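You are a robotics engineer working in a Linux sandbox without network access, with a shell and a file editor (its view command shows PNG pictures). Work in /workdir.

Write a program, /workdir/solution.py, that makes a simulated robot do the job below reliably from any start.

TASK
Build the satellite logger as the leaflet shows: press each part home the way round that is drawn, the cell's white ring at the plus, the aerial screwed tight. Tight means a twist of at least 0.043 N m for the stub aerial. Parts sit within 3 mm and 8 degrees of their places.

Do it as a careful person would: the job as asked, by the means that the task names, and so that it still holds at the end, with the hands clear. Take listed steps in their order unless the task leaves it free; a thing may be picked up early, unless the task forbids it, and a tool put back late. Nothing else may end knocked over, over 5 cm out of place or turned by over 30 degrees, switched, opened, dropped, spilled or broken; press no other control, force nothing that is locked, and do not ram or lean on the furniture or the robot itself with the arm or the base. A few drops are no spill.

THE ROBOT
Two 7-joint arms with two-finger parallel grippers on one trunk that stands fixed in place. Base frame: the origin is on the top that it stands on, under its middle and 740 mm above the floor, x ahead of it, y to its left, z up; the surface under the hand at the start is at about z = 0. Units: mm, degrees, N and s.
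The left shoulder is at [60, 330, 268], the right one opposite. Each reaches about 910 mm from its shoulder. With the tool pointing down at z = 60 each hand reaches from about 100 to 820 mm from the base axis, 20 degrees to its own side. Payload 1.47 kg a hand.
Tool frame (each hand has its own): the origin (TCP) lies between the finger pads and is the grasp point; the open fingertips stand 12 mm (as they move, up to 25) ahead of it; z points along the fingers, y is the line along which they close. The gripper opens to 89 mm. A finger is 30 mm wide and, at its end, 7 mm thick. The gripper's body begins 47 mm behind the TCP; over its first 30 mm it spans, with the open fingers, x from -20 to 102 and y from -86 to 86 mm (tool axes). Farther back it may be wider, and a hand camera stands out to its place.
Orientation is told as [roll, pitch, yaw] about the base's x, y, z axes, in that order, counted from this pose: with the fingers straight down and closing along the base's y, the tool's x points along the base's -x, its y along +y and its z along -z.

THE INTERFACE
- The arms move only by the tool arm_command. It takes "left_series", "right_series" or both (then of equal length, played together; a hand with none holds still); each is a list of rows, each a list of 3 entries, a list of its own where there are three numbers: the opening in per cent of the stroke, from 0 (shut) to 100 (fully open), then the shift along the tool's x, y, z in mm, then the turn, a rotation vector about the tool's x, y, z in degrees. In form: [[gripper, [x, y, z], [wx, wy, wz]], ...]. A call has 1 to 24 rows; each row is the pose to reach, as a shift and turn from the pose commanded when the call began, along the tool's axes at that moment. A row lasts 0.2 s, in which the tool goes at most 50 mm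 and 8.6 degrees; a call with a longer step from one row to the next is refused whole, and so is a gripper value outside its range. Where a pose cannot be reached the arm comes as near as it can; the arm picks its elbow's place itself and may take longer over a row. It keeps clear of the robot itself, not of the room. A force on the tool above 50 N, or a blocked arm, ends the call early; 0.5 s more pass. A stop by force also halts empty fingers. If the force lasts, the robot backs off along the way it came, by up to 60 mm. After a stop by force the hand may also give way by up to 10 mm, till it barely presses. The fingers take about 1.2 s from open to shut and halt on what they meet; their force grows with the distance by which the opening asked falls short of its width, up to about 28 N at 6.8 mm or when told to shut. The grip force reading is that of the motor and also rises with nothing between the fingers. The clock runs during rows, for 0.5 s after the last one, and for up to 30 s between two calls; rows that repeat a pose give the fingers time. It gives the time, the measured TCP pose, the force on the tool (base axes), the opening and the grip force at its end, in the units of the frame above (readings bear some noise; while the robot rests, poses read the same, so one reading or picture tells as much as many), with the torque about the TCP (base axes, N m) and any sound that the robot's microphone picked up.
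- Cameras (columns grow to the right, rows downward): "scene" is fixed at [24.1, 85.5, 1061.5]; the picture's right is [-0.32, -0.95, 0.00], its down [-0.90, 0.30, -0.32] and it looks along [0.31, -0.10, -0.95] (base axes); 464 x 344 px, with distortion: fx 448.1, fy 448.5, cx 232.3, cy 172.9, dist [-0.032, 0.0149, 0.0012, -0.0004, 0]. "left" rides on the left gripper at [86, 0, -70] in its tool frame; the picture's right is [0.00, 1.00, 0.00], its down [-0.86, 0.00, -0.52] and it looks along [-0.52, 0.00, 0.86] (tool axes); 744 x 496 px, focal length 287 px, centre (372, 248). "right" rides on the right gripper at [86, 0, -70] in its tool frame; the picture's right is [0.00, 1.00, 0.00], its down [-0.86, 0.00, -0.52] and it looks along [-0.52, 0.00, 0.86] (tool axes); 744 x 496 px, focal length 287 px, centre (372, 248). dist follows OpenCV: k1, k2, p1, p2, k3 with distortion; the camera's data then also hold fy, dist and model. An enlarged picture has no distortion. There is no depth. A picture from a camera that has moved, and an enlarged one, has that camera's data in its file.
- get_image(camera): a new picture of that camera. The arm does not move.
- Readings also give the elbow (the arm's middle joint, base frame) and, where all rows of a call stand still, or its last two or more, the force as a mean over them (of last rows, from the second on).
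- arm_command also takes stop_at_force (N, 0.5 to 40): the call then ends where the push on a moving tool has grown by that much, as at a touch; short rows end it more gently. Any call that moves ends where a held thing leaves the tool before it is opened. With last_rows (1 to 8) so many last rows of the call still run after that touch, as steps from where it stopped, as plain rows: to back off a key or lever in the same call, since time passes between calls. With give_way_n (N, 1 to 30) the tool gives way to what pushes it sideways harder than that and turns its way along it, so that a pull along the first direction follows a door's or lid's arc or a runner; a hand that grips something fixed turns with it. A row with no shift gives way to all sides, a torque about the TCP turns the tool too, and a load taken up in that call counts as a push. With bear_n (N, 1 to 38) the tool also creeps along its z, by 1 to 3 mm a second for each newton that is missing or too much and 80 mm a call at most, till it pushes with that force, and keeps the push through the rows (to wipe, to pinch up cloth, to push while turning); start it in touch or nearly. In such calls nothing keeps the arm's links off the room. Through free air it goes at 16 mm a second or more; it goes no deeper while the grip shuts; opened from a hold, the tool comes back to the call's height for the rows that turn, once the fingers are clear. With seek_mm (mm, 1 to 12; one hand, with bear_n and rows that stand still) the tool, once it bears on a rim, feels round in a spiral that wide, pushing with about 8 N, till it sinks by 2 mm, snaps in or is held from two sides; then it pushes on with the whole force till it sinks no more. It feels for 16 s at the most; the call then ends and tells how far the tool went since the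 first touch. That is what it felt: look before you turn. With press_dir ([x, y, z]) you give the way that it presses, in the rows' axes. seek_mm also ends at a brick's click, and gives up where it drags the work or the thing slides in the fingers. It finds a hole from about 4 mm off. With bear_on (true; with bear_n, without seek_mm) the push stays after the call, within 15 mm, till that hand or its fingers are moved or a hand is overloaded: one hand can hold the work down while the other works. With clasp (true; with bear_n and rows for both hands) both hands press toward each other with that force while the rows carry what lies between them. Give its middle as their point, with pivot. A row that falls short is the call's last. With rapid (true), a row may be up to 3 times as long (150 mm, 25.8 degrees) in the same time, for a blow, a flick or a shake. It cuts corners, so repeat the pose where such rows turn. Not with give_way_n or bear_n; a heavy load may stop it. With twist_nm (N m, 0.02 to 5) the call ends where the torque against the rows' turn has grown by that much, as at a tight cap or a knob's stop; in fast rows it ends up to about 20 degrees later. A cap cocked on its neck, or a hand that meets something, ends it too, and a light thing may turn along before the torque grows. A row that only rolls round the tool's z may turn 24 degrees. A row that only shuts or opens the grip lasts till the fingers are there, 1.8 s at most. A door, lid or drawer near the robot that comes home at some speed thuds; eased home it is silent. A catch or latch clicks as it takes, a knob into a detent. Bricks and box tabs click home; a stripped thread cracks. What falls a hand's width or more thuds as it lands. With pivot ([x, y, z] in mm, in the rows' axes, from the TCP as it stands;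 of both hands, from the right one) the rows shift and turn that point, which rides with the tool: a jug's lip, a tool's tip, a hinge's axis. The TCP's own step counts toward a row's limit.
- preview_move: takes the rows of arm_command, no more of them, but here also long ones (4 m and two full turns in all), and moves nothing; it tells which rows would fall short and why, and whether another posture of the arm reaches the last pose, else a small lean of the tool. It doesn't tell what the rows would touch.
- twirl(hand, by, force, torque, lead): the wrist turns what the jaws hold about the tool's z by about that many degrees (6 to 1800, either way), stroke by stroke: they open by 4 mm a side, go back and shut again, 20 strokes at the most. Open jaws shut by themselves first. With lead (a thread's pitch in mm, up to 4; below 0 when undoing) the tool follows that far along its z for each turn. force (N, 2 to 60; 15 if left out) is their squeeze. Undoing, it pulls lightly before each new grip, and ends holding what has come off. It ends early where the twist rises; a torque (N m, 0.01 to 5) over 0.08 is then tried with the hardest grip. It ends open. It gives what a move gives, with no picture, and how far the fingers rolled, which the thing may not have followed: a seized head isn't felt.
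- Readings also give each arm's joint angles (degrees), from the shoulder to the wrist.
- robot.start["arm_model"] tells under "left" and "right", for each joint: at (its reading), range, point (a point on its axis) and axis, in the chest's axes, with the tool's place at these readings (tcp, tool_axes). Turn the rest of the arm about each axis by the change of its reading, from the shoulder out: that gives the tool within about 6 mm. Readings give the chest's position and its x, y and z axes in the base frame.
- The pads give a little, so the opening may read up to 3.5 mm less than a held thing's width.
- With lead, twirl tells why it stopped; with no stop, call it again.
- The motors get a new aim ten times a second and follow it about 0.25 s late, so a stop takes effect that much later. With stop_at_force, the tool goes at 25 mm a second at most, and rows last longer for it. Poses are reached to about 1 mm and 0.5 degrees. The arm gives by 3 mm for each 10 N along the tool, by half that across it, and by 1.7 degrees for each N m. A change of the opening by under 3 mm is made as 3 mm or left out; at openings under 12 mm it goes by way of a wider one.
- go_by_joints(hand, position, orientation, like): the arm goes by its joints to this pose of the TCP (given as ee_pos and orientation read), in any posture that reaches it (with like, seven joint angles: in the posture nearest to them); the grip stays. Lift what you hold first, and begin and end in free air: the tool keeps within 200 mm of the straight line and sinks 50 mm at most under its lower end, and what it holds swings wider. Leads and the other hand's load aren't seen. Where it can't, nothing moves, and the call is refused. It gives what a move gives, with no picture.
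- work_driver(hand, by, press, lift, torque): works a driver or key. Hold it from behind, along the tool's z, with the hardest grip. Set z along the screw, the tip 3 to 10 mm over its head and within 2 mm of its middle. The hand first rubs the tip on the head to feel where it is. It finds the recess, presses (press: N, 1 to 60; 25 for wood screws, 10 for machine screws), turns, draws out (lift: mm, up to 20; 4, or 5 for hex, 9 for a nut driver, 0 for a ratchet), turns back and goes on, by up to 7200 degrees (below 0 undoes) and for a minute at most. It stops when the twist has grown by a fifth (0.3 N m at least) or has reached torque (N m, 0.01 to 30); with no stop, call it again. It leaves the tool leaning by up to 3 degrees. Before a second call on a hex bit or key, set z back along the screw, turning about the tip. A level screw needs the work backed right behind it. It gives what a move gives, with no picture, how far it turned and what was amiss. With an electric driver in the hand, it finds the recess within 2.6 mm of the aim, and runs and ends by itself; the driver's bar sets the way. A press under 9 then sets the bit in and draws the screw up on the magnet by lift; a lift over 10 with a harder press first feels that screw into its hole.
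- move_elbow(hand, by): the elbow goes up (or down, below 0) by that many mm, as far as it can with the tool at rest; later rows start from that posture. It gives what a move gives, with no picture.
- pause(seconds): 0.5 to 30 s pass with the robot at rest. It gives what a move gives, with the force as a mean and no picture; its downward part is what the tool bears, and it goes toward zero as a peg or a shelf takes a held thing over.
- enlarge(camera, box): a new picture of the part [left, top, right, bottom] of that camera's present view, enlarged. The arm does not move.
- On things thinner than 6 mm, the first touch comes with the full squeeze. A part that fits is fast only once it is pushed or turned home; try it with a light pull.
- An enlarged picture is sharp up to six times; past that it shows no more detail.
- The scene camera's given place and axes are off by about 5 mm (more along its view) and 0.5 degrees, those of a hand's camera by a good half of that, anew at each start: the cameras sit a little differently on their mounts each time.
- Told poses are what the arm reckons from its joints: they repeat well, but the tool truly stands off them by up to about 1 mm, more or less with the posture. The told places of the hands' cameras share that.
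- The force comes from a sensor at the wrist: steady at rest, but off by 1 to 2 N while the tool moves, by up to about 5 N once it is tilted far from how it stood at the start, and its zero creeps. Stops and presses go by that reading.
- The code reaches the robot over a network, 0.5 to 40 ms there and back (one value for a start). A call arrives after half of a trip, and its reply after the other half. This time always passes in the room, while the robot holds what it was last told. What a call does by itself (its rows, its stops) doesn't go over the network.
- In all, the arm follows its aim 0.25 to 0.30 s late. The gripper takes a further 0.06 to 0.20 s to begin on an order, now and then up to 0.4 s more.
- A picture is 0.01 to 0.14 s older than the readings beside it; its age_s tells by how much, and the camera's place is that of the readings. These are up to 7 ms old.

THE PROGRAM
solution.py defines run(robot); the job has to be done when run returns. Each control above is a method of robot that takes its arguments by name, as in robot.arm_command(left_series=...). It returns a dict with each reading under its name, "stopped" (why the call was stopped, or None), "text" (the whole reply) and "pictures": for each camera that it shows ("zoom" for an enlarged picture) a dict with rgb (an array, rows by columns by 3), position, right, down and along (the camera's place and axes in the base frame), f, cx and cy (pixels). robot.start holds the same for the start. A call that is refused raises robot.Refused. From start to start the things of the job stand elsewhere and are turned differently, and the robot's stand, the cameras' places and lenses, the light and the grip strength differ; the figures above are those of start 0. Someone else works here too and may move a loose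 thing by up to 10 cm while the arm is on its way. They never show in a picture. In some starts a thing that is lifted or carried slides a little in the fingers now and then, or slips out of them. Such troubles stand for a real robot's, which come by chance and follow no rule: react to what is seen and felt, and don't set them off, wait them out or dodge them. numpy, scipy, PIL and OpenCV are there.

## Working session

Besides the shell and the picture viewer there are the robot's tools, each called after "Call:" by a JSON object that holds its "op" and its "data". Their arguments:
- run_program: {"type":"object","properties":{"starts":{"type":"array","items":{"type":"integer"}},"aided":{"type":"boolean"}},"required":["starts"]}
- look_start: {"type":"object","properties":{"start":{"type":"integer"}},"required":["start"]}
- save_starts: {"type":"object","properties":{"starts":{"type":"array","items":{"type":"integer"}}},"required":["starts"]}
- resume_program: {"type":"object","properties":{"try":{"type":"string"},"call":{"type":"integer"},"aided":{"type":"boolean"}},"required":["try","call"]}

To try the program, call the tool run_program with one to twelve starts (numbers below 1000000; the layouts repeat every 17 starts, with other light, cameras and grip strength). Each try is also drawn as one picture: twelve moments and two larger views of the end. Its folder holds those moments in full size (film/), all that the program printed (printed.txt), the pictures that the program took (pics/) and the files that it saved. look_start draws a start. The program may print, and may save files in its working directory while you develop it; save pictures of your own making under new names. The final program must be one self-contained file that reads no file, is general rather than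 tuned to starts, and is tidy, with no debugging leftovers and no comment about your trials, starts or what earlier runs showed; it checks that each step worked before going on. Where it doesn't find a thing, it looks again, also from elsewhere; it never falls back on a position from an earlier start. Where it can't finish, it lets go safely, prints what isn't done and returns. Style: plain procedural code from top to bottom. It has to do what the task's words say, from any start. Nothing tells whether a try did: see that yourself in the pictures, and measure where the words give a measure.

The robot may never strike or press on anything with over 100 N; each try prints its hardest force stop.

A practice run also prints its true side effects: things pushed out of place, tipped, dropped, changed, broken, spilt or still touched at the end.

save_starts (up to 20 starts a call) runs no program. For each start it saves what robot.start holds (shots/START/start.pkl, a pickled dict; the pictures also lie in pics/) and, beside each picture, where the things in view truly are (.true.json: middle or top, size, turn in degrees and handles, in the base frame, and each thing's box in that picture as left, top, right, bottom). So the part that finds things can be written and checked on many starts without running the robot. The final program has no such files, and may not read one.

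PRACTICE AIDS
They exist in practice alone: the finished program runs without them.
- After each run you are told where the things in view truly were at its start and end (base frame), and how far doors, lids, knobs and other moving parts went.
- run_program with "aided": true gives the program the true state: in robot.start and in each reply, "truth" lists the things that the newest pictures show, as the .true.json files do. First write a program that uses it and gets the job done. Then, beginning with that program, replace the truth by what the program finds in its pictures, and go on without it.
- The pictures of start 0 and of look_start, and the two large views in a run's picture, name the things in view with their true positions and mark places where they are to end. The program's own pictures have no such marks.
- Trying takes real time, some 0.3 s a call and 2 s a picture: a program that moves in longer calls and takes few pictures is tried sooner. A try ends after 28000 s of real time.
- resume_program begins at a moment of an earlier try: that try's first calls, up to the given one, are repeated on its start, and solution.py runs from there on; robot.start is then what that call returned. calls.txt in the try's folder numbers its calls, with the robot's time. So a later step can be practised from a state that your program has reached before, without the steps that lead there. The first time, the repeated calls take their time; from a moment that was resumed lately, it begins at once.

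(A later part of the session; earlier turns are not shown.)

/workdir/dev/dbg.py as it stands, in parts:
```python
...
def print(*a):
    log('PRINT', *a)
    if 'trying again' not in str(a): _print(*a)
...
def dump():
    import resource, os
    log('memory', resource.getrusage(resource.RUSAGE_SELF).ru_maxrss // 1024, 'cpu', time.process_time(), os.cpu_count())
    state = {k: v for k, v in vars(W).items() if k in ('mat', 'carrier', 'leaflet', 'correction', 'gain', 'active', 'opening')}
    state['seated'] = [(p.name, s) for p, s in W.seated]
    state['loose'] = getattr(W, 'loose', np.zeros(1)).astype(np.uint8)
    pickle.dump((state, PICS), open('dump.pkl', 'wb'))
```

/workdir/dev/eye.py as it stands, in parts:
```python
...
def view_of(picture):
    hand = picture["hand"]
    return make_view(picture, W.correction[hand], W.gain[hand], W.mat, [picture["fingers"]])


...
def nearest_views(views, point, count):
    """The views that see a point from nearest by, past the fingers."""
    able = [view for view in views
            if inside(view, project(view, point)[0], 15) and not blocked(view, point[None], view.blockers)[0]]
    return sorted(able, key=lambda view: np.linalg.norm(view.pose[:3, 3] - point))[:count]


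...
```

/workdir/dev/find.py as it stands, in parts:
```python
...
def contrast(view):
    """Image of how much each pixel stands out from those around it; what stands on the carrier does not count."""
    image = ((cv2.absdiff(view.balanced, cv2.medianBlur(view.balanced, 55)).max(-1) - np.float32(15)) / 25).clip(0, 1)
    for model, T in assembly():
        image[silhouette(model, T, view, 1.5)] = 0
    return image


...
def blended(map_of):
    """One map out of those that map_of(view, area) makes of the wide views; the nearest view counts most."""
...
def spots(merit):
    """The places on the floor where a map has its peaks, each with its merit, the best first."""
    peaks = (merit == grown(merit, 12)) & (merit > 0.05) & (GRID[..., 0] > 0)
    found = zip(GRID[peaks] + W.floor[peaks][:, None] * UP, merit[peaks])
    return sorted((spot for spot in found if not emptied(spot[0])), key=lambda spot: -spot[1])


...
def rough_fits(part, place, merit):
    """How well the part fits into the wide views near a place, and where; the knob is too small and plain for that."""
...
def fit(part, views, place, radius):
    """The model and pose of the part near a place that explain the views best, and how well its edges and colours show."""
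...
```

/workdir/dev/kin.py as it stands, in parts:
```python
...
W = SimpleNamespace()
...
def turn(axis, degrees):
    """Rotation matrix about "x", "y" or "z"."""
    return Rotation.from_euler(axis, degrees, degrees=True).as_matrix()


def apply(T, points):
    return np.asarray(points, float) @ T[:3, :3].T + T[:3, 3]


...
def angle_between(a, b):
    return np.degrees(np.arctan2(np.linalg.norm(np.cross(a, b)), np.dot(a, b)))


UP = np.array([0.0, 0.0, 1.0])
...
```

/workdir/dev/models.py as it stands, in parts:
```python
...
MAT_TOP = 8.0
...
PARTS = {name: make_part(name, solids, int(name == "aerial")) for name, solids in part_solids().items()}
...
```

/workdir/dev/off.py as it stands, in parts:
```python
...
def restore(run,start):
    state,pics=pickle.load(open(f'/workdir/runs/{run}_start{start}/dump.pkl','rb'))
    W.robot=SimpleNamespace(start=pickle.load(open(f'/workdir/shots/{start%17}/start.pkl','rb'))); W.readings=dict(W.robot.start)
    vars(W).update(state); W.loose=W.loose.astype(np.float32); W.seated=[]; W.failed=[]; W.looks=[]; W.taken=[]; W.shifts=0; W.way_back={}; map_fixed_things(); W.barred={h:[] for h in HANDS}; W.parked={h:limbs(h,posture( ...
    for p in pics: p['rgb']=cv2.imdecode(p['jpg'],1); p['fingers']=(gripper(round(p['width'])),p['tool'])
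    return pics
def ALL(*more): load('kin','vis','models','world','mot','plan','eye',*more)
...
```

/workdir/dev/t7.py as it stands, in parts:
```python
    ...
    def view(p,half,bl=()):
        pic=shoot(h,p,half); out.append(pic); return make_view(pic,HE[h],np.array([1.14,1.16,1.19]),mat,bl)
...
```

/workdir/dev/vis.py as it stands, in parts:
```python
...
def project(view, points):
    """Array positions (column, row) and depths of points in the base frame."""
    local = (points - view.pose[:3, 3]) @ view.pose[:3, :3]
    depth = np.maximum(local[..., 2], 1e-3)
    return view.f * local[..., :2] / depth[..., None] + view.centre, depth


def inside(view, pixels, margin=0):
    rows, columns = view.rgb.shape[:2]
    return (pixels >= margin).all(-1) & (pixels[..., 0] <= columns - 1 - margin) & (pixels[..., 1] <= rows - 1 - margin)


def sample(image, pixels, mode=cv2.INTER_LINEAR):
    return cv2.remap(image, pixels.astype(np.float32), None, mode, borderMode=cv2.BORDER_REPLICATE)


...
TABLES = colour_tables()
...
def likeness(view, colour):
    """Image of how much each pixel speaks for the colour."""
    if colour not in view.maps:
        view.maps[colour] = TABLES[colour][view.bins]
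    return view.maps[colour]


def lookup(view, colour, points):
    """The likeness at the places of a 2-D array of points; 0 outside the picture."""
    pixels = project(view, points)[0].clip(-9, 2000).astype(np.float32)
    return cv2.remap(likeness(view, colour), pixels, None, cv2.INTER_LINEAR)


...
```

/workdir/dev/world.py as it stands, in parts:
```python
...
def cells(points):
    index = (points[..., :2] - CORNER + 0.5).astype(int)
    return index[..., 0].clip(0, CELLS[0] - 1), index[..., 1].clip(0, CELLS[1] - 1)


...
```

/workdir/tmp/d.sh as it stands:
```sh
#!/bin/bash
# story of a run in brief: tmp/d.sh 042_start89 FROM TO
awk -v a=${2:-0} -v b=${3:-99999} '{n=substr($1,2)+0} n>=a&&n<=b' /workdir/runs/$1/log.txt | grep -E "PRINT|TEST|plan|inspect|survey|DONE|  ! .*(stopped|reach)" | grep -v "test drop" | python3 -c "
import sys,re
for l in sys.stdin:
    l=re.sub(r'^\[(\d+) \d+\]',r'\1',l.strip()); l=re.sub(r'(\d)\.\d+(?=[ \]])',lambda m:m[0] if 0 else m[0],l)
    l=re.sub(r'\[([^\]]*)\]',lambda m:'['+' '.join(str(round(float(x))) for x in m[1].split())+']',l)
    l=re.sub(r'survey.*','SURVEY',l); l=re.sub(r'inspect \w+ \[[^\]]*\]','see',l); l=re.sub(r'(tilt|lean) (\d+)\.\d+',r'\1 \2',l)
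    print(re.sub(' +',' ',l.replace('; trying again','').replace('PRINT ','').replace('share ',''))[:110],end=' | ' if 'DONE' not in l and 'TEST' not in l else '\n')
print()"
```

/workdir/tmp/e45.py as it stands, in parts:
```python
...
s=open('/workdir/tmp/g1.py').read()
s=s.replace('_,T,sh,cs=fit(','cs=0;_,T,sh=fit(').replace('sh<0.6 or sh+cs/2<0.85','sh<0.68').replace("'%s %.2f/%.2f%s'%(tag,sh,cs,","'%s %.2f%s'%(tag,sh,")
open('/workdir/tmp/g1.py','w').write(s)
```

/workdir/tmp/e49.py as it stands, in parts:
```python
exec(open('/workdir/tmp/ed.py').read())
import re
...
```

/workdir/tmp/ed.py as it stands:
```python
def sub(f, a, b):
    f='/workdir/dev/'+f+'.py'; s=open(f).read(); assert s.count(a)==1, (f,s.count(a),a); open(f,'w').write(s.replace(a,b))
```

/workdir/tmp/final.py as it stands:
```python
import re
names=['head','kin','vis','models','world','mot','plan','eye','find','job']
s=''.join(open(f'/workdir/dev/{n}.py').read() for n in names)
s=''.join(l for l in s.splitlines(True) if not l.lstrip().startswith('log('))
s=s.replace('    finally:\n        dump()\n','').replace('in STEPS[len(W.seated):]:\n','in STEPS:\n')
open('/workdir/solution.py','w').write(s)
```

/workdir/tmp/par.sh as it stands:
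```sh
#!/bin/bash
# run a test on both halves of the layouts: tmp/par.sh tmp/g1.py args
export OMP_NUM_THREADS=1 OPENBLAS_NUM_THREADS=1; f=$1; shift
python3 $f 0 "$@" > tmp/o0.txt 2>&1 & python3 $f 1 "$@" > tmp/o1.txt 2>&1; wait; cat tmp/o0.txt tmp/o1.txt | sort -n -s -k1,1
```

Call:
{"op": "run_program", "data": {"starts": [1004,1006], "aided": true}}

```text
start 1004: the program ran to its end; ended at 1314 s after 658 calls; force stops 0; side effects: none; picture: runs/046_start1004/film.png
truly, at the start (base frame, mm): carrier board middle [308.0, 32.0, 29.0], turned -90.0 degrees; logger controller middle [326.0, 398.0, 14.0], turned -155.0 degrees; logger display middle [253.0, 277.0, 18.0], turned -90.0 degrees; satellite receiver middle [170.0, 130.0, 8.0], turned 47.0 degrees; motion sensor middle [333.0, 207.0, 18.0], turned -90.0 degrees; memory module middle [208.0, 199.0, 14.0], turned 90.0 degrees; radio module middle [382.0, 295.0, 15.0], turned 144.0 degrees; charging module middle [177.0, -79.0, 6.0], turned -143.0 degrees; menu encoder middle [314.0, -249.0, 16.0], turned -91.0 degrees; screw terminal middle [476.0, -66.0, 15.0], turned -60.0 degrees; screw terminal middle [206.0, -294.0, 15.0], turned 121.0 degrees; menu knob middle [388.0, -286.0, 16.0], turned 94.0 degrees; stub aerial middle [323.0, -283.0, 36.0], turned -90.0 degrees; logger cell middle [441.0, -208.0, 17.0], turned -98.0 degrees; logger work board middle [338.0, 32.0, 9.0], turned -90.0 degrees; leaflet middle [620.0, 123.0, 133.0], turned -90.0 degrees
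truly, at the end (base frame, mm): carrier board middle [308.0, 32.0, 29.0], turned -90.0 degrees; logger controller middle [326.0, 398.0, 14.0], turned -155.0 degrees; logger display middle [253.0, 277.0, 18.0], turned -90.0 degrees; satellite receiver middle [170.0, 130.0, 8.0], turned 47.0 degrees; motion sensor middle [333.0, 207.0, 18.0], turned -90.0 degrees; memory module middle [208.0, 199.0, 14.0], turned 90.0 degrees; radio module middle [382.0, 295.0, 15.0], turned 144.0 degrees; charging module middle [177.0, -79.0, 6.0], turned -143.0 degrees; menu encoder middle [314.0, -249.0, 16.0], turned -91.0 degrees; screw terminal middle [374.0, 144.0, 44.0], turned -90.0 degrees; screw terminal middle [374.0, 98.0, 44.0], turned -91.0 degrees; menu knob middle [388.0, -286.0, 16.0], turned 94.0 degrees; stub aerial middle [323.0, -283.0, 36.0], turned -90.0 degrees; logger cell middle [368.0, -10.0, 44.0], turned -91.0 degrees; logger work board middle [338.0, 32.0, 9.0], turned -90.0 degrees; leaflet middle [620.0, 123.0, 133.0], turned -90.0 degrees
Stopped: the receiver is nowhere to be seen. Not done: receiver, controller, radio, sensor, display, memory, charger, encoder, knob, aerial

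start 1006: the program ran to its end; ended at 1435 s after 903 calls; force stops 0; side effects: none; picture: runs/046_start1006/film.png
truly, at the start (base frame, mm): carrier board middle [326.0, -60.0, 29.0], turned 100.0 degrees; logger controller middle [341.0, 212.0, 14.0], turned -130.0 degrees; logger display middle [253.0, 177.0, 18.0], turned -90.0 degrees; satellite receiver middle [333.0, 303.0, 16.0], turned -164.0 degrees; motion sensor middle [333.0, 107.0, 18.0], turned -90.0 degrees; memory module middle [160.0, 138.0, 6.0], turned 26.0 degrees; radio module middle [204.0, 235.0, 15.0], turned -87.0 degrees; charging module middle [418.0, -374.0, 14.0], turned -159.0 degrees; menu encoder middle [371.0, -381.0, 16.0], turned 6.0 degrees; screw terminal middle [427.0, -245.0, 15.0], turned 140.0 degrees; screw terminal middle [217.0, -445.0, 15.0], turned 2.0 degrees; menu knob middle [325.0, -351.0, 16.0], turned 166.0 degrees; stub aerial middle [323.0, -383.0, 36.0], turned -90.0 degrees; logger cell middle [348.0, -305.0, 17.0], turned -54.0 degrees; leaflet middle [608.0, -143.0, 133.0], turned -90.0 degrees; logger work board middle [338.0, -68.0, 9.0], turned -90.0 degrees
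truly, at the end (base frame, mm): carrier board middle [326.0, -60.0, 29.0], turned 100.0 degrees; logger controller middle [314.0, -145.0, 40.0], turned 100.0 degrees; logger display middle [367.0, -75.0, 39.0], turned 100.0 degrees; satellite receiver middle [308.0, -94.0, 42.0], turned 100.0 degrees; motion sensor middle [309.0, -43.0, 39.0], turned 100.0 degrees; memory module middle [382.0, -134.0, 40.0], turned 100.0 degrees; radio module middle [307.0, 4.0, 40.0], turned 100.0 degrees; charging module middle [355.0, 28.0, 41.0], turned 100.0 degrees; menu encoder middle [360.0, -22.0, 49.0], turned 100.0 degrees; screw terminal middle [272.0, -136.0, 44.0], turned 100.0 degrees; screw terminal middle [280.0, -182.0, 44.0], turned 100.0 degrees; menu knob middle [360.0, -21.0, 62.0], turned 87.0 degrees; stub aerial middle [287.0, 39.0, 66.0], turned -110.0 degrees; logger cell middle [260.0, -29.0, 44.0], turned 100.0 degrees; logger work board middle [338.0, -68.0, 9.0], turned -90.0 degrees; leaflet middle [608.0, -143.0, 133.0], turned -90.0 degrees
```

```bash
cd /workdir && python3 tmp/final.py; tmp/d.sh 046_start1004; tmp/d.sh 046_start1006; grep -n "rival" runs/046_start1004/log.txt | head -40; grep -nE "stop|50 N|force" runs/045_start1006/calls.txt | head; cat runs/045_start1006/printed.txt
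```

```text
56 SURVEY | 64 see [476 -67 14] evidence 0.95 tilt 90 | 64 plan terminal right turn 8.34 lean 55 to tilt 0 [438 14 16] | 98 see [439 12 19] evidence 0.97 tilt 0 | 98 plan terminal left seat 0.89 lean 0 to tilt 0 [375 144 42] | 131 DONE terminal
142 see [320 413 16] evidence 0.54 tilt 114 | 154 see [207 -292 14] evidence 0.9 tilt 89 | 154 plan terminal right turn 8.33 lean 29 to tilt 0 [423 -135 16] | 192 see [422 -135 19] evidence 0.93 tilt 0 | 192 plan terminal right seat 0.77 lean 0 to tilt 0 [374 99 41] | 227 DONE terminal
238 see [442 -207 17] evidence 0.91 tilt 89 | 238 plan cell right seat 1.12 lean 0 to tilt 0 [368 -10 44] | 271 DONE cell
283 see [328 390 10] evidence 0.34 tilt 109 | 292 see [333 209 16] evidence 0.28 tilt 72 | 300 see [382 295 15] evidence 0.16 tilt 82 | 309 see [324 -214 10] evidence 0.12 tilt 113 | 338 SURVEY | 347 see [315 -245 16] evidence 0.35 tilt 105 | 359 see [331 392 21] evidence 0.32 tilt 86 | 368 see [323 -144 17] evidence 0.17 tilt 89 | 377 see [266 0 43] evidence 0.38 tilt 83 | 386 see [272 52 36] evidence 0.36 tilt 100 | 414 SURVEY | 427 see [121 617 14] evidence 0.13 tilt 73 | 439 see [245 202 16] evidence 0.14 tilt 121 | 451 see [256 348 12] evidence 0.14 tilt 84 | 459 see [381 293 16] evidence 0.13 tilt 92 | 468 see [328 280 18] evidence 0.16 tilt 108 | 477 see [334 208 13] evidence 0.33 tilt 67 | 486 see [267 119 41] evidence 0.28 tilt 94 | 498 see [263 115 39] evidence 0.32 tilt 82 | 507 see [266 -49 33] evidence 0.32 tilt 92 | 536 SURVEY | 545 see [329 -145 19] evidence 0.18 tilt 107 | 560 see [331 393 21] evidence 0.33 tilt 103 | 572 see [256 349 13] evidence 0.34 tilt 118 | 582 see [332 209 15] evidence 0.3 tilt 76 | 596 see [323 -283 7] evidence 0.17 tilt 107 | 608 see [322 -278 14] evidence 0.2 tilt 111 | 619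 see [252 278 25] evidence 0.2 tilt 85 | 627 see [381 158 14] evidence 0.16 tilt 67 | 636 see [263 -50 33] evidence 0.21 tilt 107 | 645 see [271 52 31] evidence 0.29 tilt 100 | 654 see [264 1 39] evidence 0.37 tilt 90 | 654 Stopped: the receiver is nowhere to be seen. Not done: receiver, controller, radio, sensor, display, memor | 
56 SURVEY | 64 see [217 -446 14] evidence 0.82 tilt 90 | 64 plan terminal right shift 14.83 lean 15 to tilt 90 [373 -230 15] | 102 see [375 -233 14] evidence 0.89 tilt 89 | 102 plan terminal right turn 7.9 lean 54 to tilt 0 [375 -231 16] | 137 see [376 -232 20] evidence 0.94 tilt 0 | 137 plan terminal right seat 0.89 lean 0 to tilt 0 [280 -182 42] | 167 DONE terminal
177 see [428 -245 14] evidence 0.9 tilt 90 | 177 plan terminal left turn 8.82 lean 25 to tilt 0 [437 55 16] | 220 see [438 54 20] evidence 0.91 tilt 0 | 220 plan terminal left seat 0.86 lean 0 to tilt 0 [272 -137 41] | 252 DONE terminal
264 see [347 -305 17] evidence 0.9 tilt 89 | 264 plan cell right shift 4.44 lean 0 to tilt 0 [375 -230 17] | 301 see [378 -235 17] evidence 0.91 tilt 89 | 301 plan cell right seat 1.17 lean 0 to tilt 0 [259 -28 44] | 331 DONE cell
347 see [333 303 19] evidence 0.79 tilt 0 | 347 plan receiver left seat 0.62 lean 0 to tilt 0 [308 -94 42] | 380 DONE receiver
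391 see [342 212 15] evidence 0.71 tilt 1 | 391 plan controller left seat 1.65 lean 1 to tilt 0 [314 -144 42] | 426 DONE controller
437 see [205 236 16] evidence 0.94 tilt 0 | 437 plan radio left shift 5.6 lean 15 to tilt 0 [371 140 16] | 473 see [372 140 16] evidence 0.92 tilt 0 | 473 plan radio left seat 0.3 lean 0 to tilt 0 [306 5 42] | 526 DONE radio
537 see [333 108 19] evidence 0.8 tilt 0 | 537 plan sensor left seat 0.31 lean 0 to tilt 0 [309 -42 42] | 573 DONE sensor
585 see [253 178 20] evidence 0.81 tilt 0 | 585 plan display left seat 1.0 lean 0 to tilt 0 [367 -74 42] | 621 DONE display
633 see [159 139 8] evidence 0.85 tilt 0 | 633 plan memory right seat 3.5 lean 0 to tilt 0 [382 -132 42] | 688 DONE memory
698 see [418 -374 16] evidence 0.83 tilt 0 | 698 plan charger right seat 0.32 lean 0 to tilt 0 [356 28 42] | 730 DONE charger
740 see [368 -382 18] evidence 0.89 tilt 111 | 740 plan encoder right turn 10.87 lean 21 to tilt 44 [375 -230 16] | 776 see [376 -231 18] evidence 0.87 tilt 43 | 776 plan encoder right seat 1.82 lean 43 to tilt 0 [360 -22 42] | 810 DONE encoder
821 see [325 -351 16] evidence 0.81 tilt 0 | 821 plan knob right seat 0.94 lean 0 to tilt 0 [360 -22 54] | 853 DONE knob
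864 see [323 -383 35] evidence 0.96 tilt 0 | 864 plan aerial right seat 0.81 lean 0 to tilt 0 [287 38 38] | 901 DONE aerial

controller: the fingers met something; trying again
```

```bash
cd /workdir && cat > tmp/s1.py <<'E'
exec(open('dev/off.py').read()); ALL('find')
def log(*a): pass
pics=restore('046',1004)
wide=[p for p in pics if p['point'] is None]
print([(p['call'],p['hand']) for p in wide])
c=np.array([170,130,8.])
ims=[]
for g in range(0,len(wide),8):
    V=[view_of(p) for p in wide[g:g+8]]
    for v in nearest_views(V,c,3):
        px=project(v,c)[0]; s=4
        M=np.array([[s,0,150-s*px[0]],[0,s,150-s*px[1]]]); ims.append(cv2.warpAffine(v.balanced,M,(300,300),flags=cv2.INTER_CUBIC))
    W.views=V
    m=blended(partial(cue,PARTS['receiver']))
    sp=[s for s in spots(m) if s[0][2]<=MAT_TOP]
    print(g,m[cells(c)],[(i,np.round(p),round(float(q),2)) for i,(p,q) in enumerate(sp) if np.linalg.norm((p-c)[:2])<30],len(sp),[round(float(q),2) for p,q in sp[:25]])
    print([ (round(float(a),2),np.round(b)) for a,b in rough_fits(PARTS['receiver'],np.array([170,130,0.]),0)])
rows=[np.hstack((ims[i:i+3]+[0*ims[0]]*3)[:3]) for i in range(0,len(ims),3)]
cv2.imwrite('tmp/a.png',np.vstack(rows)[...,::-1])
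E
python3 tmp/s1.py
```

```text
[(9, 'right'), (12, 'right'), (15, 'right'), (18, 'right'), (25, 'left'), (28, 'left'), (31, 'left'), (34, 'left'), (312, 'left'), (315, 'left'), (318, 'left'), (321, 'left'), (329, 'right'), (332, 'right'), (335, 'right'), (338, 'right'), (389, 'left'), (392, 'left'), (395, 'left'), (398, 'left'), (405, 'right'), (408, 'right'), (411, 'right'), (414, 'right'), (511, 'left'), (514, 'left'), (517, 'left'), (520, 'left'), (527, 'right'), (530, 'right'), (533, 'right'), (536, 'right')]
0 0.2338626 [(14, array([169., 137.,   0.]), 0.24), (24, array([190., 126.,   0.]), 0.22)] 97 [0.78, 0.59, 0.5, 0.46, 0.42, 0.32, 0.3, 0.29, 0.28, 0.26, 0.25, 0.25, 0.25, 0.25, 0.24, 0.24, 0.24, 0.24, 0.24, 0.24, 0.24, 0.23, 0.23, 0.23, 0.22]
[(0.19, array([182., 127.,   7.]))]
8 0.24017185 [(6, array([168., 137.,   0.]), 0.25)] 76 [0.77, 0.68, 0.51, 0.38, 0.3, 0.28, 0.25, 0.25, 0.25, 0.25, 0.25, 0.25, 0.25, 0.24, 0.24, 0.24, 0.24, 0.24, 0.24, 0.24, 0.24, 0.23, 0.23, 0.22, 0.22]
[(0.17, array([170., 136.,   9.]))]
16 0.254967 [(7, array([172., 129.,   0.]), 0.26)] 83 [0.77, 0.58, 0.47, 0.38, 0.3, 0.27, 0.26, 0.26, 0.25, 0.25, 0.25, 0.24, 0.24, 0.24, 0.24, 0.24, 0.24, 0.24, 0.23, 0.23, 0.22, 0.22, 0.21, 0.2, 0.19]
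[(0.31, array([175., 140.,  10.]))]
24 0.22148836 [(18, array([173., 138.,   0.]), 0.23), (20, array([190., 125.,   0.]), 0.22)] 88 [0.77, 0.59, 0.5, 0.41, 0.3, 0.27, 0.25, 0.25, 0.25, 0.25, 0.24, 0.24, 0.24, 0.24, 0.24, 0.24, 0.24, 0.24, 0.23, 0.23, 0.22, 0.2, 0.2, 0.2, 0.2]
[(0.33, array([181., 126.,   8.]))]
```

View /workdir/tmp/a.png

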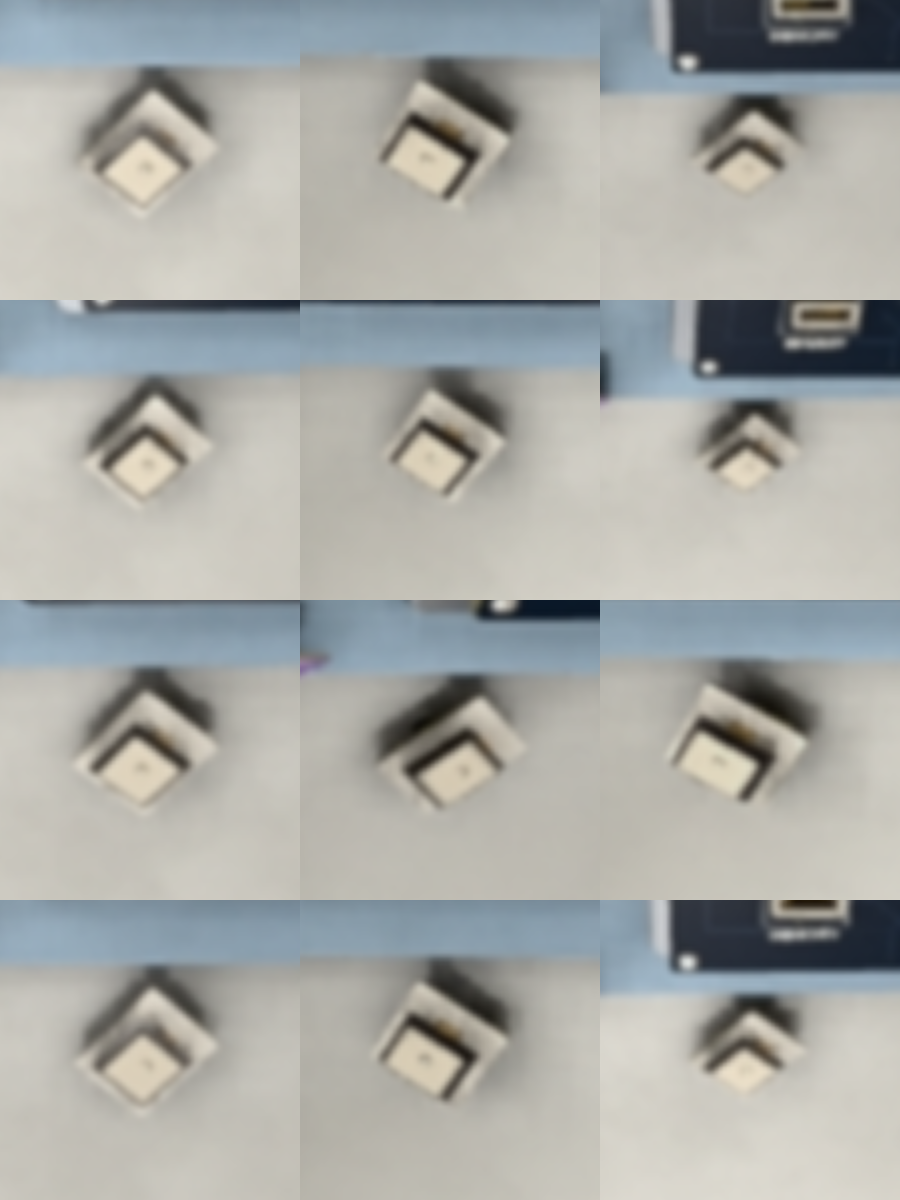

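```bash
cd /workdir && cat > tmp/s2.py <<'E'
exec(open('dev/off.py').read()); ALL('find')
import glob,re
def log(*a): pass
half=int(sys.argv[1]); out=[]
runs=sorted(glob.glob('runs/0[34][0-9]_start*/dump.pkl'))
runs=[r for r in runs if r[5:8]>='035']
for k,r in enumerate(runs):
    if k%2!=half: continue
    run,s=r[5:8],int(r.split('start')[1].split('/')[0])
    try: pics=restore(run,s)
    except Exception as e: continue
    wide=[p for p in pics if p['point'] is None][:8]
    if len(wide)<8: continue
    t=[t for p in wide for t in p['truth'] if 'receiver' in t['name']]
    if not t: continue
    t=t[0]; c=np.array(t['centre'])
    if t['tilt']>10: print(s,run,'tilted',t['tilt'],c); continue
    V=nearest_views([view_of(p) for p in wide],c,2)
    R=turn('z',t['yaw']); top=c+R@[0,2,0]+[0,0,8]
    row=[]
    for v in V:
        g=np.array([[x,y,0] for x in (-5,-4,4,5) for y in range(-5,6)],float)@R.T+top
        cream=np.median(sample(v.balanced,project(v,g[None])[0])[0],0)
        pts=np.array([[x,y,0] for x in range(100,190,6) for y in range(-100,101,6)],float)+[W.mat[0,3]-338,c[1],0]
        px=project(v,pts)[0]; ok=inside(v,px,3)
        tab=sample(v.balanced,px[ok][None])[0].astype(float)+1 if ok.sum()>20 else np.ones((3,3))
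        rb=np.log(tab[:,0]/tab[:,2]); 
        row.append('%s cream %s rb %.3f rg %.3f L %.2f| table %s rb %.3f(%.3f) rg %.3f'%([p for p in wide if p['rgb'] is v.rgb][0]['hand'][0],cream.astype(int),np.log(cream[0]/cream[2]),np.log(cream[0]/cream[1]),np.median(lookup(v,'cream',g[None])),np.median(tab,0).astype(int),np.median(rb),np.subtract(*np.percentile(rb,[84,16]))/2,np.median(np.log(tab[:,0]/tab[:,1]))))
    print(s,run,s%17,'T' if c[2]<11 else 'M',row[0],flush=True)
E
tmp/par.sh tmp/s2.py | cut -c1-150
```

```text
34 035 0 M l cream [210 198 174] rb 0.185 rg 0.056 L 0.72| table [166 163 152] rb 0.086(0.017) rg 0.021
35 035 1 T l cream [247 232 206] rb 0.184 rg 0.065 L 0.85| table [209 205 196] rb 0.066(0.007) rg 0.019
36 035 2 T l cream [155 145 125] rb 0.215 rg 0.067 L 0.57| table [130 127 117] rb 0.098(0.039) rg 0.024
37 035 3 M l cream [233 219 193] rb 0.188 rg 0.062 L 0.99| table [160 156 145] rb 0.095(0.015) rg 0.025
38 035 4 M l cream [251 238 212] rb 0.169 rg 0.053 L 0.96| table [212 210 200] rb 0.057(0.006) rg 0.014
39 035 5 M l cream [214 201 178] rb 0.184 rg 0.063 L 0.99| table [161 158 149] rb 0.076(0.007) rg 0.019
40 036 6 T l cream [227 215 194] rb 0.159 rg 0.057 L 0.57| table [203 200 190] rb 0.066(0.008) rg 0.015
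41 036 tilted 30 [229. 169.  16.]
42 036 8 M l cream [214 200 175] rb 0.201 rg 0.068 L 0.99| table [175 171 164] rb 0.072(0.022) rg 0.022
43 036 9 M l cream [208 196 173] rb 0.187 rg 0.062 L 0.89| table [125 121 112] rb 0.109(0.045) rg 0.027
44 036 10 T l cream [197 185 163] rb 0.189 rg 0.063 L 0.53| table [163 160 151] rb 0.077(0.011) rg 0.018
45 036 11 M l cream [213 201 177] rb 0.185 rg 0.058 L 0.99| table [151 147 138] rb 0.088(0.017) rg 0.021
46 037 12 M l cream [234 219 193] rb 0.193 rg 0.066 L 0.99| table [214 210 199] rb 0.076(0.012) rg 0.023
47 037 13 M l cream [225 211 185] rb 0.196 rg 0.064 L 0.99| table [131 129 120] rb 0.096(0.042) rg 0.025
48 037 14 T l cream [212 200 177] rb 0.180 rg 0.058 L 0.72| table [179 177 167] rb 0.069(0.009) rg 0.016
49 037 15 T l cream [234 221 199] rb 0.162 rg 0.055 L 0.59| table [199 196 188] rb 0.058(0.007) rg 0.015
50 037 16 M l cream [203 190 167] rb 0.195 rg 0.064 L 0.99| table [119 117 107] rb 0.093(0.026) rg 0.018
58 038 tilted 30 [229. 169.  16.]
59 038 8 M l cream [199 184 160] rb 0.218 rg 0.076 L 0.99| table [160 156 148] rb 0.081(0.018) rg 0.025
61 038 10 T l cream [214 202 178] rb 0.184 rg 0.058 L 0.71| table [181 177 167] rb 0.079(0.012) rg 0.021
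62 038 11 M l cream [219 206 181] rb 0.190 rg 0.061 L 0.99| table [170 167 158] rb 0.071(0.012) rg 0.018
65 038 14 T l cream [219 206 182] rb 0.185 rg 0.061 L 0.67| table [186 183 174] rb 0.068(0.009) rg 0.016
68 039 0 M l cream [212 198 174] rb 0.198 rg 0.068 L 0.89| table [154 149 139] rb 0.097(0.021) rg 0.024
69 039 1 T l cream [253 239 214] rb 0.165 rg 0.057 L 0.81| table [219 215 205] rb 0.064(0.007) rg 0.018
70 039 2 T l cream [166 153 131] rb 0.240 rg 0.085 L 0.86| table [133 130 120] rb 0.098(0.016) rg 0.026
71 039 3 M l cream [238 223 197] rb 0.189 rg 0.065 L 0.99| table [174 170 159] rb 0.088(0.016) rg 0.023
72 039 4 M l cream [236 229 203] rb 0.151 rg 0.030 L 0.89| table [206 202 193] rb 0.065(0.005) rg 0.019
73 039 5 M l cream [231 216 191] rb 0.190 rg 0.067 L 0.99| table [149 145 135] rb 0.097(0.018) rg 0.023
74 040 6 T l cream [237 223 198] rb 0.182 rg 0.063 L 0.78| table [198 194 184] rb 0.073(0.009) rg 0.020
77 040 9 M l cream [235 222 195] rb 0.186 rg 0.059 L 0.97| table [160 155 146] rb 0.087(0.019) rg 0.022
80 040 12 M l cream [220 206 182] rb 0.190 rg 0.066 L 0.99| table [204 200 189] rb 0.074(0.012) rg 0.019
81 040 13 M l cream [220 206 181] rb 0.195 rg 0.066 L 0.99| table [128 125 116] rb 0.097(0.047) rg 0.024
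83 040 15 T l cream [228 214 190] rb 0.182 rg 0.063 L 0.77| table [195 190 180] rb 0.075(0.008) rg 0.022
84 040 16 M l cream [209 196 171] rb 0.198 rg 0.064 L 0.99| table [128 124 113] rb 0.117(0.037) rg 0.029
85 041 0 M l cream [208 195 171] rb 0.196 rg 0.065 L 0.84| table [155 152 142] rb 0.093(0.015) rg 0.025
86 041 1 T l cream [223 209 184] rb 0.192 rg 0.065 L 0.87| table [186 182 172] rb 0.077(0.007) rg 0.022
87 041 2 T l cream [162 151 129] rb 0.228 rg 0.070 L 0.82| table [137 133 123] rb 0.114(0.042) rg 0.026
88 041 3 M l cream [234 221 196] rb 0.177 rg 0.057 L 0.99| table [148 143 132] rb 0.114(0.033) rg 0.028
89 042 4 M l cream [230 217 192] rb 0.178 rg 0.058 L 0.96| table [197 193 184] rb 0.067(0.006) rg 0.016
90 042 5 M l cream [218 205 180] rb 0.192 rg 0.061 L 0.99| table [151 148 138] rb 0.092(0.022) rg 0.024
91 043 6 T l cream [217 205 184] rb 0.162 rg 0.054 L 0.14| table [186 183 174] rb 0.066(0.009) rg 0.017
92 043 tilted 30 [229. 169.  16.]
93 043 8 M l cream [191 178 156] rb 0.202 rg 0.070 L 0.99| table [154 150 143] rb 0.073(0.021) rg 0.023
94 043 9 M l cream [228 216 194] rb 0.161 rg 0.054 L 0.93| table [155 151 140] rb 0.091(0.029) rg 0.021
95 043 10 T l cream [219 207 183] rb 0.180 rg 0.056 L 0.67| table [180 177 166] rb 0.076(0.015) rg 0.017
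96 043 11 M l cream [215 202 178] rb 0.191 rg 0.062 L 0.99| table [138 134 125] rb 0.095(0.026) rg 0.022
97 044 12 M l cream [216 202 177] rb 0.199 rg 0.067 L 0.99| table [191 187 178] rb 0.074(0.017) rg 0.020
98 044 13 M l cream [246 231 202] rb 0.195 rg 0.063 L 0.99| table [146 143 133] rb 0.092(0.037) rg 0.024
99 044 14 T l cream [216 203 179] rb 0.188 rg 0.062 L 0.72| table [185 182 172] rb 0.073(0.007) rg 0.020
100 044 15 T l cream [233 219 192] rb 0.194 rg 0.062 L 0.88| table [196 191 180] rb 0.080(0.008) rg 0.022
101 044 16 M l cream [236 221 196] rb 0.186 rg 0.066 L 0.99| table [154 150 140] rb 0.089(0.033) rg 0.020
110 044 8 M l cream [206 191 165] rb 0.222 rg 0.073 L 0.99| table [171 165 157] rb 0.088(0.040) rg 0.030
1004 046 1 T l cream [232 220 197] rb 0.164 rg 0.053 L 0.65| table [206 203 194] rb 0.060(0.005) rg 0.015
1006 046 3 M l cream [255 241 211] rb 0.189 rg 0.056 L 1.00| table [163 157 146] rb 0.104(0.015) rg 0.027
```

```bash
cd /workdir && cat > tmp/s3.py <<'E'
exec(open('dev/off.py').read()); ALL('find')
def log(*a): pass
ims=[]
for run,s in (('046',1004),('043',91),('044',100),('041',87)):
    pics=restore(run,s); wide=[p for p in pics if p['point'] is None][:8]
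    t=[t for p in wide for t in p['truth'] if 'receiver' in t['name']][0]; c=np.array(t['centre'])
    v=nearest_views([view_of(p) for p in wide],c,1)[0]
    px=project(v,c)[0]; k=2; M=np.array([[k,0,125-k*px[0]],[0,k,125-k*px[1]]])
    b=v.balanced.astype(np.float32)+1; rb=np.log(b[...,0]/b[...,2])
    g=lambda a:np.repeat((a.clip(0,1)*255).astype(np.uint8)[...,None],3,2)
    ims.append(np.hstack([cv2.warpAffine(i,M,(250,250)) for i in (v.balanced,g(likeness(v,'cream')/2+.5),g(np.maximum(likeness(v,'cream'),likeness(v,'table'))/2+.5),g(rb*4),g(likeness(v,'black')/2+.5))]))
cv2.imwrite('tmp/a.png',np.vstack(ims)[...,::-1])
E
python3 tmp/s3.py
```

```text
(no output)
```

View /workdir/tmp/a.png

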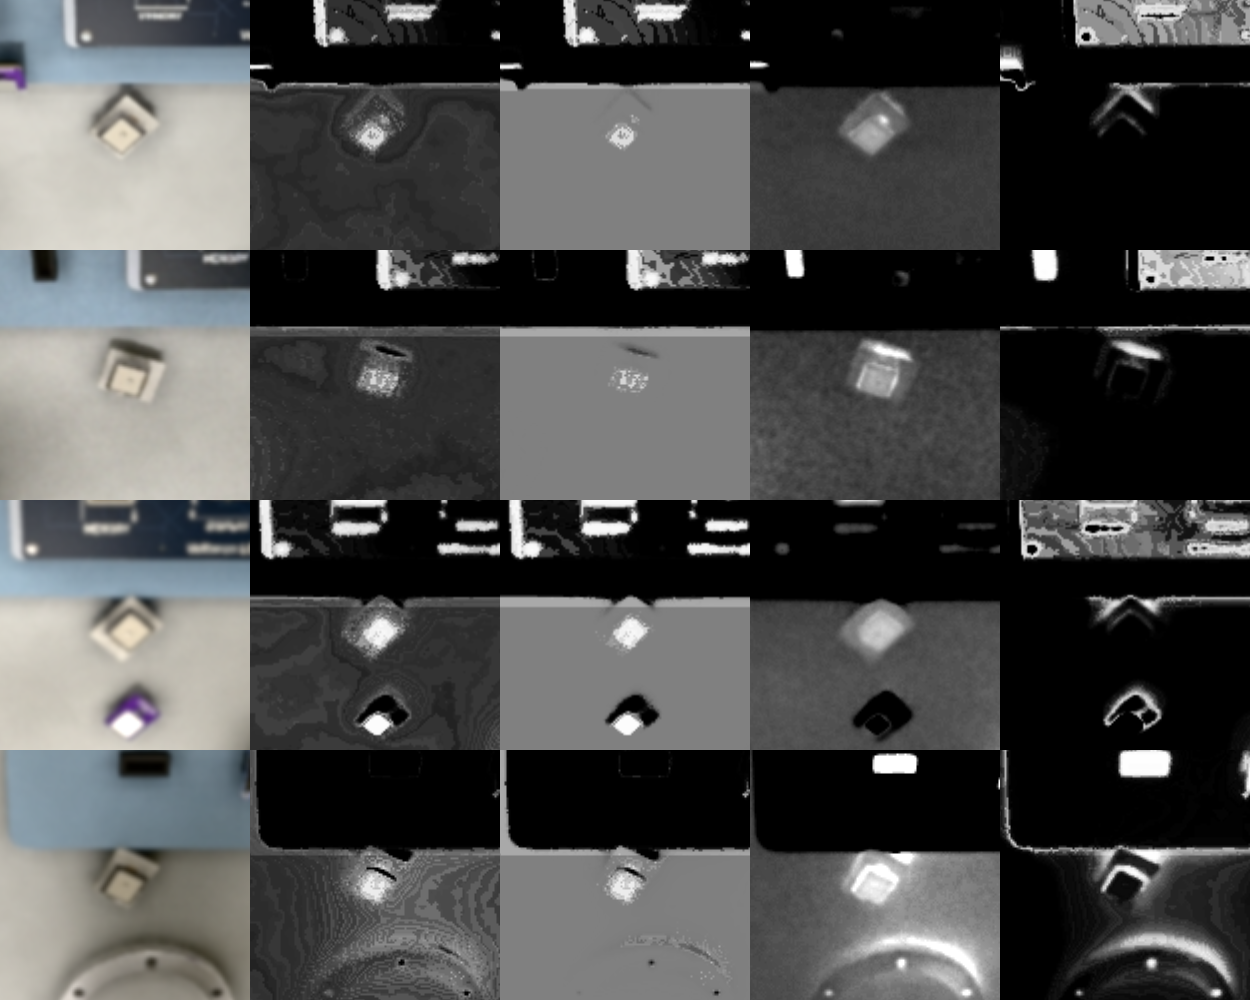

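```bash
cd /workdir && python3 - <<'E'
exec(open('/workdir/tmp/ed.py').read())
sub('vis','''    """Image of how much each pixel speaks for the colour."""
    if colour not in view.maps:
        view.maps[colour] = TABLES[colour][view.bins]
    return view.maps[colour]
''','''    """Image of how much each pixel speaks for the colour; cream differs from the table only in being a little warmer."""
    if colour not in view.maps:
        view.maps[colour] = image = TABLES[colour][view.bins]
        if colour == "cream" and (pale := (view.bins < 43 ** 3) & (likeness(view, "floor") > 0)).any():
            warmth = np.subtract(*view.balanced[pale].T[::2], dtype=np.float32)
            image[pale] = np.tanh((warmth - np.median(warmth) - 6) / 5)
    return view.maps[colour]
''')
E
cat > tmp/s3.py <<'E'
exec(open('dev/off.py').read()); ALL('find')
def log(*a): pass
ims=[]
for run,s in (('046',1004),('043',91),('044',100),('041',87)):
    pics=restore(run,s); wide=[p for p in pics if p['point'] is None][:8]
    t=[t for p in wide for t in p['truth'] if 'receiver' in t['name']][0]; c=np.array(t['centre'])
    v=nearest_views([view_of(p) for p in wide],c,1)[0]
    g=lambda a:np.repeat((a.clip(0,1)*255).astype(np.uint8)[...,None],3,2)
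    ims.append(np.hstack([cv2.resize(i,(496,330),interpolation=cv2.INTER_AREA) for i in (v.balanced,g(likeness(v,'cream')/2+.5))]))
cv2.imwrite('tmp/a.png',np.vstack(ims)[...,::-1])
E
python3 tmp/s3.py; python3 --version
```

```text
Python 3.13.15
```

View /workdir/tmp/a.png

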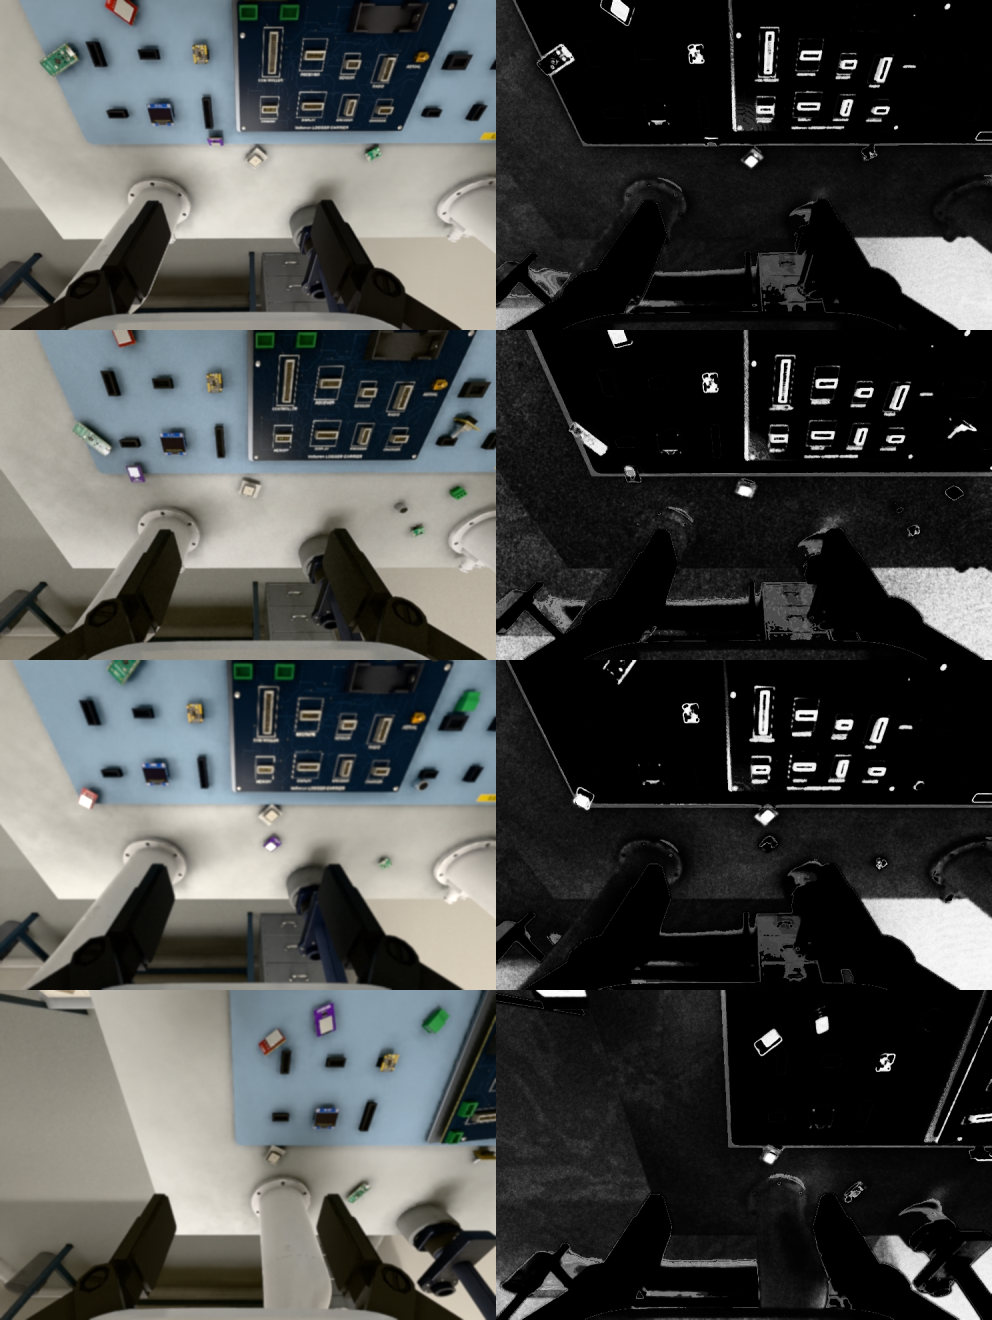

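```bash
cd /workdir && python3 - <<'E'
exec(open('/workdir/tmp/ed.py').read())
sub('find','''    """Image of how much each pixel stands out from those around it; what stands on the carrier does not count."""
    image = ((cv2.absdiff(view.balanced, cv2.medianBlur(view.balanced, 55)).max(-1) - np.float32(15)) / 25).clip(0, 1)
''','''    """Image of how much each pixel stands out from those around it; what stands on the carrier does not count."""
    change = view.balanced.astype(np.float32) - cv2.medianBlur(view.balanced, 55)
    image = ((np.maximum(np.abs(change).max(-1), 3 * (change[..., 0] - change[..., 2])) - 15) / 25).clip(0, 1)
''')
sub('vis','np.median(warmth) - 6) / 5','np.median(warmth) - 5) / 5')
E
cat > tmp/s4.py <<'E'
exec(open('dev/off.py').read()); ALL('find')
import glob,re
def log(*a): pass
half=int(sys.argv[1]); out=[]
runs=sorted(glob.glob('runs/0[34][0-9]_start*/dump.pkl'))
runs=[r for r in runs if r[5:8]>='035' and (int(r.split('start')[1].split('/')[0])%17 in (1,2,6,10,14,15))==(sys.argv[2]=='T')]
for k,r in enumerate(runs):
    if k%2!=half: continue
    run,s=r[5:8],int(r.split('start')[1].split('/')[0])
    pics=restore(run,s)
    wide=[p for p in pics if p['point'] is None]
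    t=[t for p in wide[:8] for t in p['truth'] if 'receiver' in t['name']]
    if not t: continue
    c=np.array(t[0]['centre']); part=PARTS['receiver']
    for g in range(0,32 if s==1004 else 8,8):
        W.views=[view_of(p) for p in wide[g:g+8]]
        hints=[h for h in spots(blended(partial(cue,part))) if h[0][2]<=MAT_TOP][:16]
        F=sorted([(float(a),np.linalg.norm((b-c)[:2]),i,float(h[1])) for i,h in enumerate(hints) for a,b in rough_fits(part,*h)],reverse=True)
        own=[(j,round(f[0],2),round(f[1]),'hint',f[2],round(f[3],2)) for j,f in enumerate(F) if f[1]<20][:1]
        close=[p for p in pics if p['point'] is not None and np.linalg.norm((p['point']-c)[:2])<22][:3]; ev=''
        if len(close)==3 and g==0:
            _,P,e=fit(part,[view_of(p) for p in close],np.r_[close[0]['point'][:2],c[2]],20)
            ev='ev %.2f d %.1f yaw %.0f tilt %.0f'%(e,np.linalg.norm(apply(P,part.bounds.middle)-c),(np.degrees(np.arctan2(P[1,0],P[0,0]))-t[0]['yaw']+180)%360-180,angle_between(P[:3,2],UP))
        print(s,s%17,own,'others',[round(f[0],2) for f in F if f[1]>=20][:2],ev,flush=True)
E
time tmp/par.sh tmp/s4.py T | cut -c1-150
```

```text
35 1 [(0, 0.89, 0, 'hint', 1, 0.79)] others [0.76, 0.76] ev 0.69 d 1.1 yaw 1 tilt 0
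36 2 [(0, 0.94, 3, 'hint', 0, 0.76)] others [0.43, 0.42] ev 0.77 d 2.3 yaw -0 tilt 2
40 6 [(0, 0.92, 1, 'hint', 0, 0.82)] others [0.74, 0.58] ev 0.72 d 1.2 yaw -0 tilt 1
44 10 [(0, 0.84, 1, 'hint', 1, 0.77)] others [0.41, 0.36] ev 0.82 d 0.9 yaw 0 tilt 0
48 14 [(0, 0.89, 1, 'hint', 0, 0.8)] others [0.5, 0.37] ev 0.77 d 1.3 yaw -0 tilt 2
49 15 [(0, 0.89, 0, 'hint', 0, 0.81)] others [0.55, 0.43] ev 0.84 d 0.8 yaw 0 tilt 0
61 10 [(0, 0.98, 2, 'hint', 0, 0.83)] others [0.52, 0.49] ev 0.76 d 1.0 yaw -0 tilt 2
65 14 [(0, 1.04, 3, 'hint', 0, 0.81)] others [0.49, 0.45] ev 0.79 d 0.5 yaw -0 tilt 2
69 1 [(0, 0.96, 2, 'hint', 1, 0.79)] others [0.57, 0.42] ev 0.71 d 1.4 yaw 0 tilt 1
70 2 [(0, 0.96, 2, 'hint', 0, 0.77)] others [0.68, 0.43] ev 0.74 d 0.9 yaw -1 tilt 2
74 6 [(0, 0.95, 1, 'hint', 0, 0.84)] others [0.7, 0.61] ev 0.65 d 1.4 yaw -0 tilt 1
83 15 [(0, 1.02, 2, 'hint', 0, 0.85)] others [0.47, 0.46] ev 0.77 d 0.8 yaw 0 tilt 2
86 1 [(0, 0.95, 3, 'hint', 1, 0.8)] others [0.51, 0.47] ev 0.77 d 1.2 yaw 0 tilt 0
87 2 [(0, 0.93, 1, 'hint', 0, 0.79)] others [0.62, 0.59] ev 0.77 d 1.2 yaw -0 tilt 2
91 6 [(0, 0.68, 1, 'hint', 0, 0.82)] others [0.64, 0.61] ev 0.77 d 2.2 yaw 1 tilt 1
95 10 [(0, 0.88, 2, 'hint', 1, 0.78)] others [0.48, 0.42] ev 0.74 d 1.6 yaw -0 tilt 2
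99 14 [(0, 0.78, 2, 'hint', 1, 0.78)] others [0.42, 0.37] ev 0.78 d 0.6 yaw 0 tilt 2
100 15 [(0, 0.92, 2, 'hint', 0, 0.85)] others [0.47, 0.46] ev 0.81 d 0.9 yaw -0 tilt 0
1004 1 [(1, 0.78, 2, 'hint', 1, 0.77)] others [0.79, 0.64] 
1004 1 [(0, 0.87, 2, 'hint', 1, 0.76)] others [0.56, 0.47] 
1004 1 [(0, 0.87, 2, 'hint', 1, 0.76)] others [0.49, 0.46] 
1004 1 [(1, 0.73, 1, 'hint', 1, 0.77)] others [0.82, 0.72] 
real	2m38.384s
user	4m32.971s
sys	0m3.621s
```

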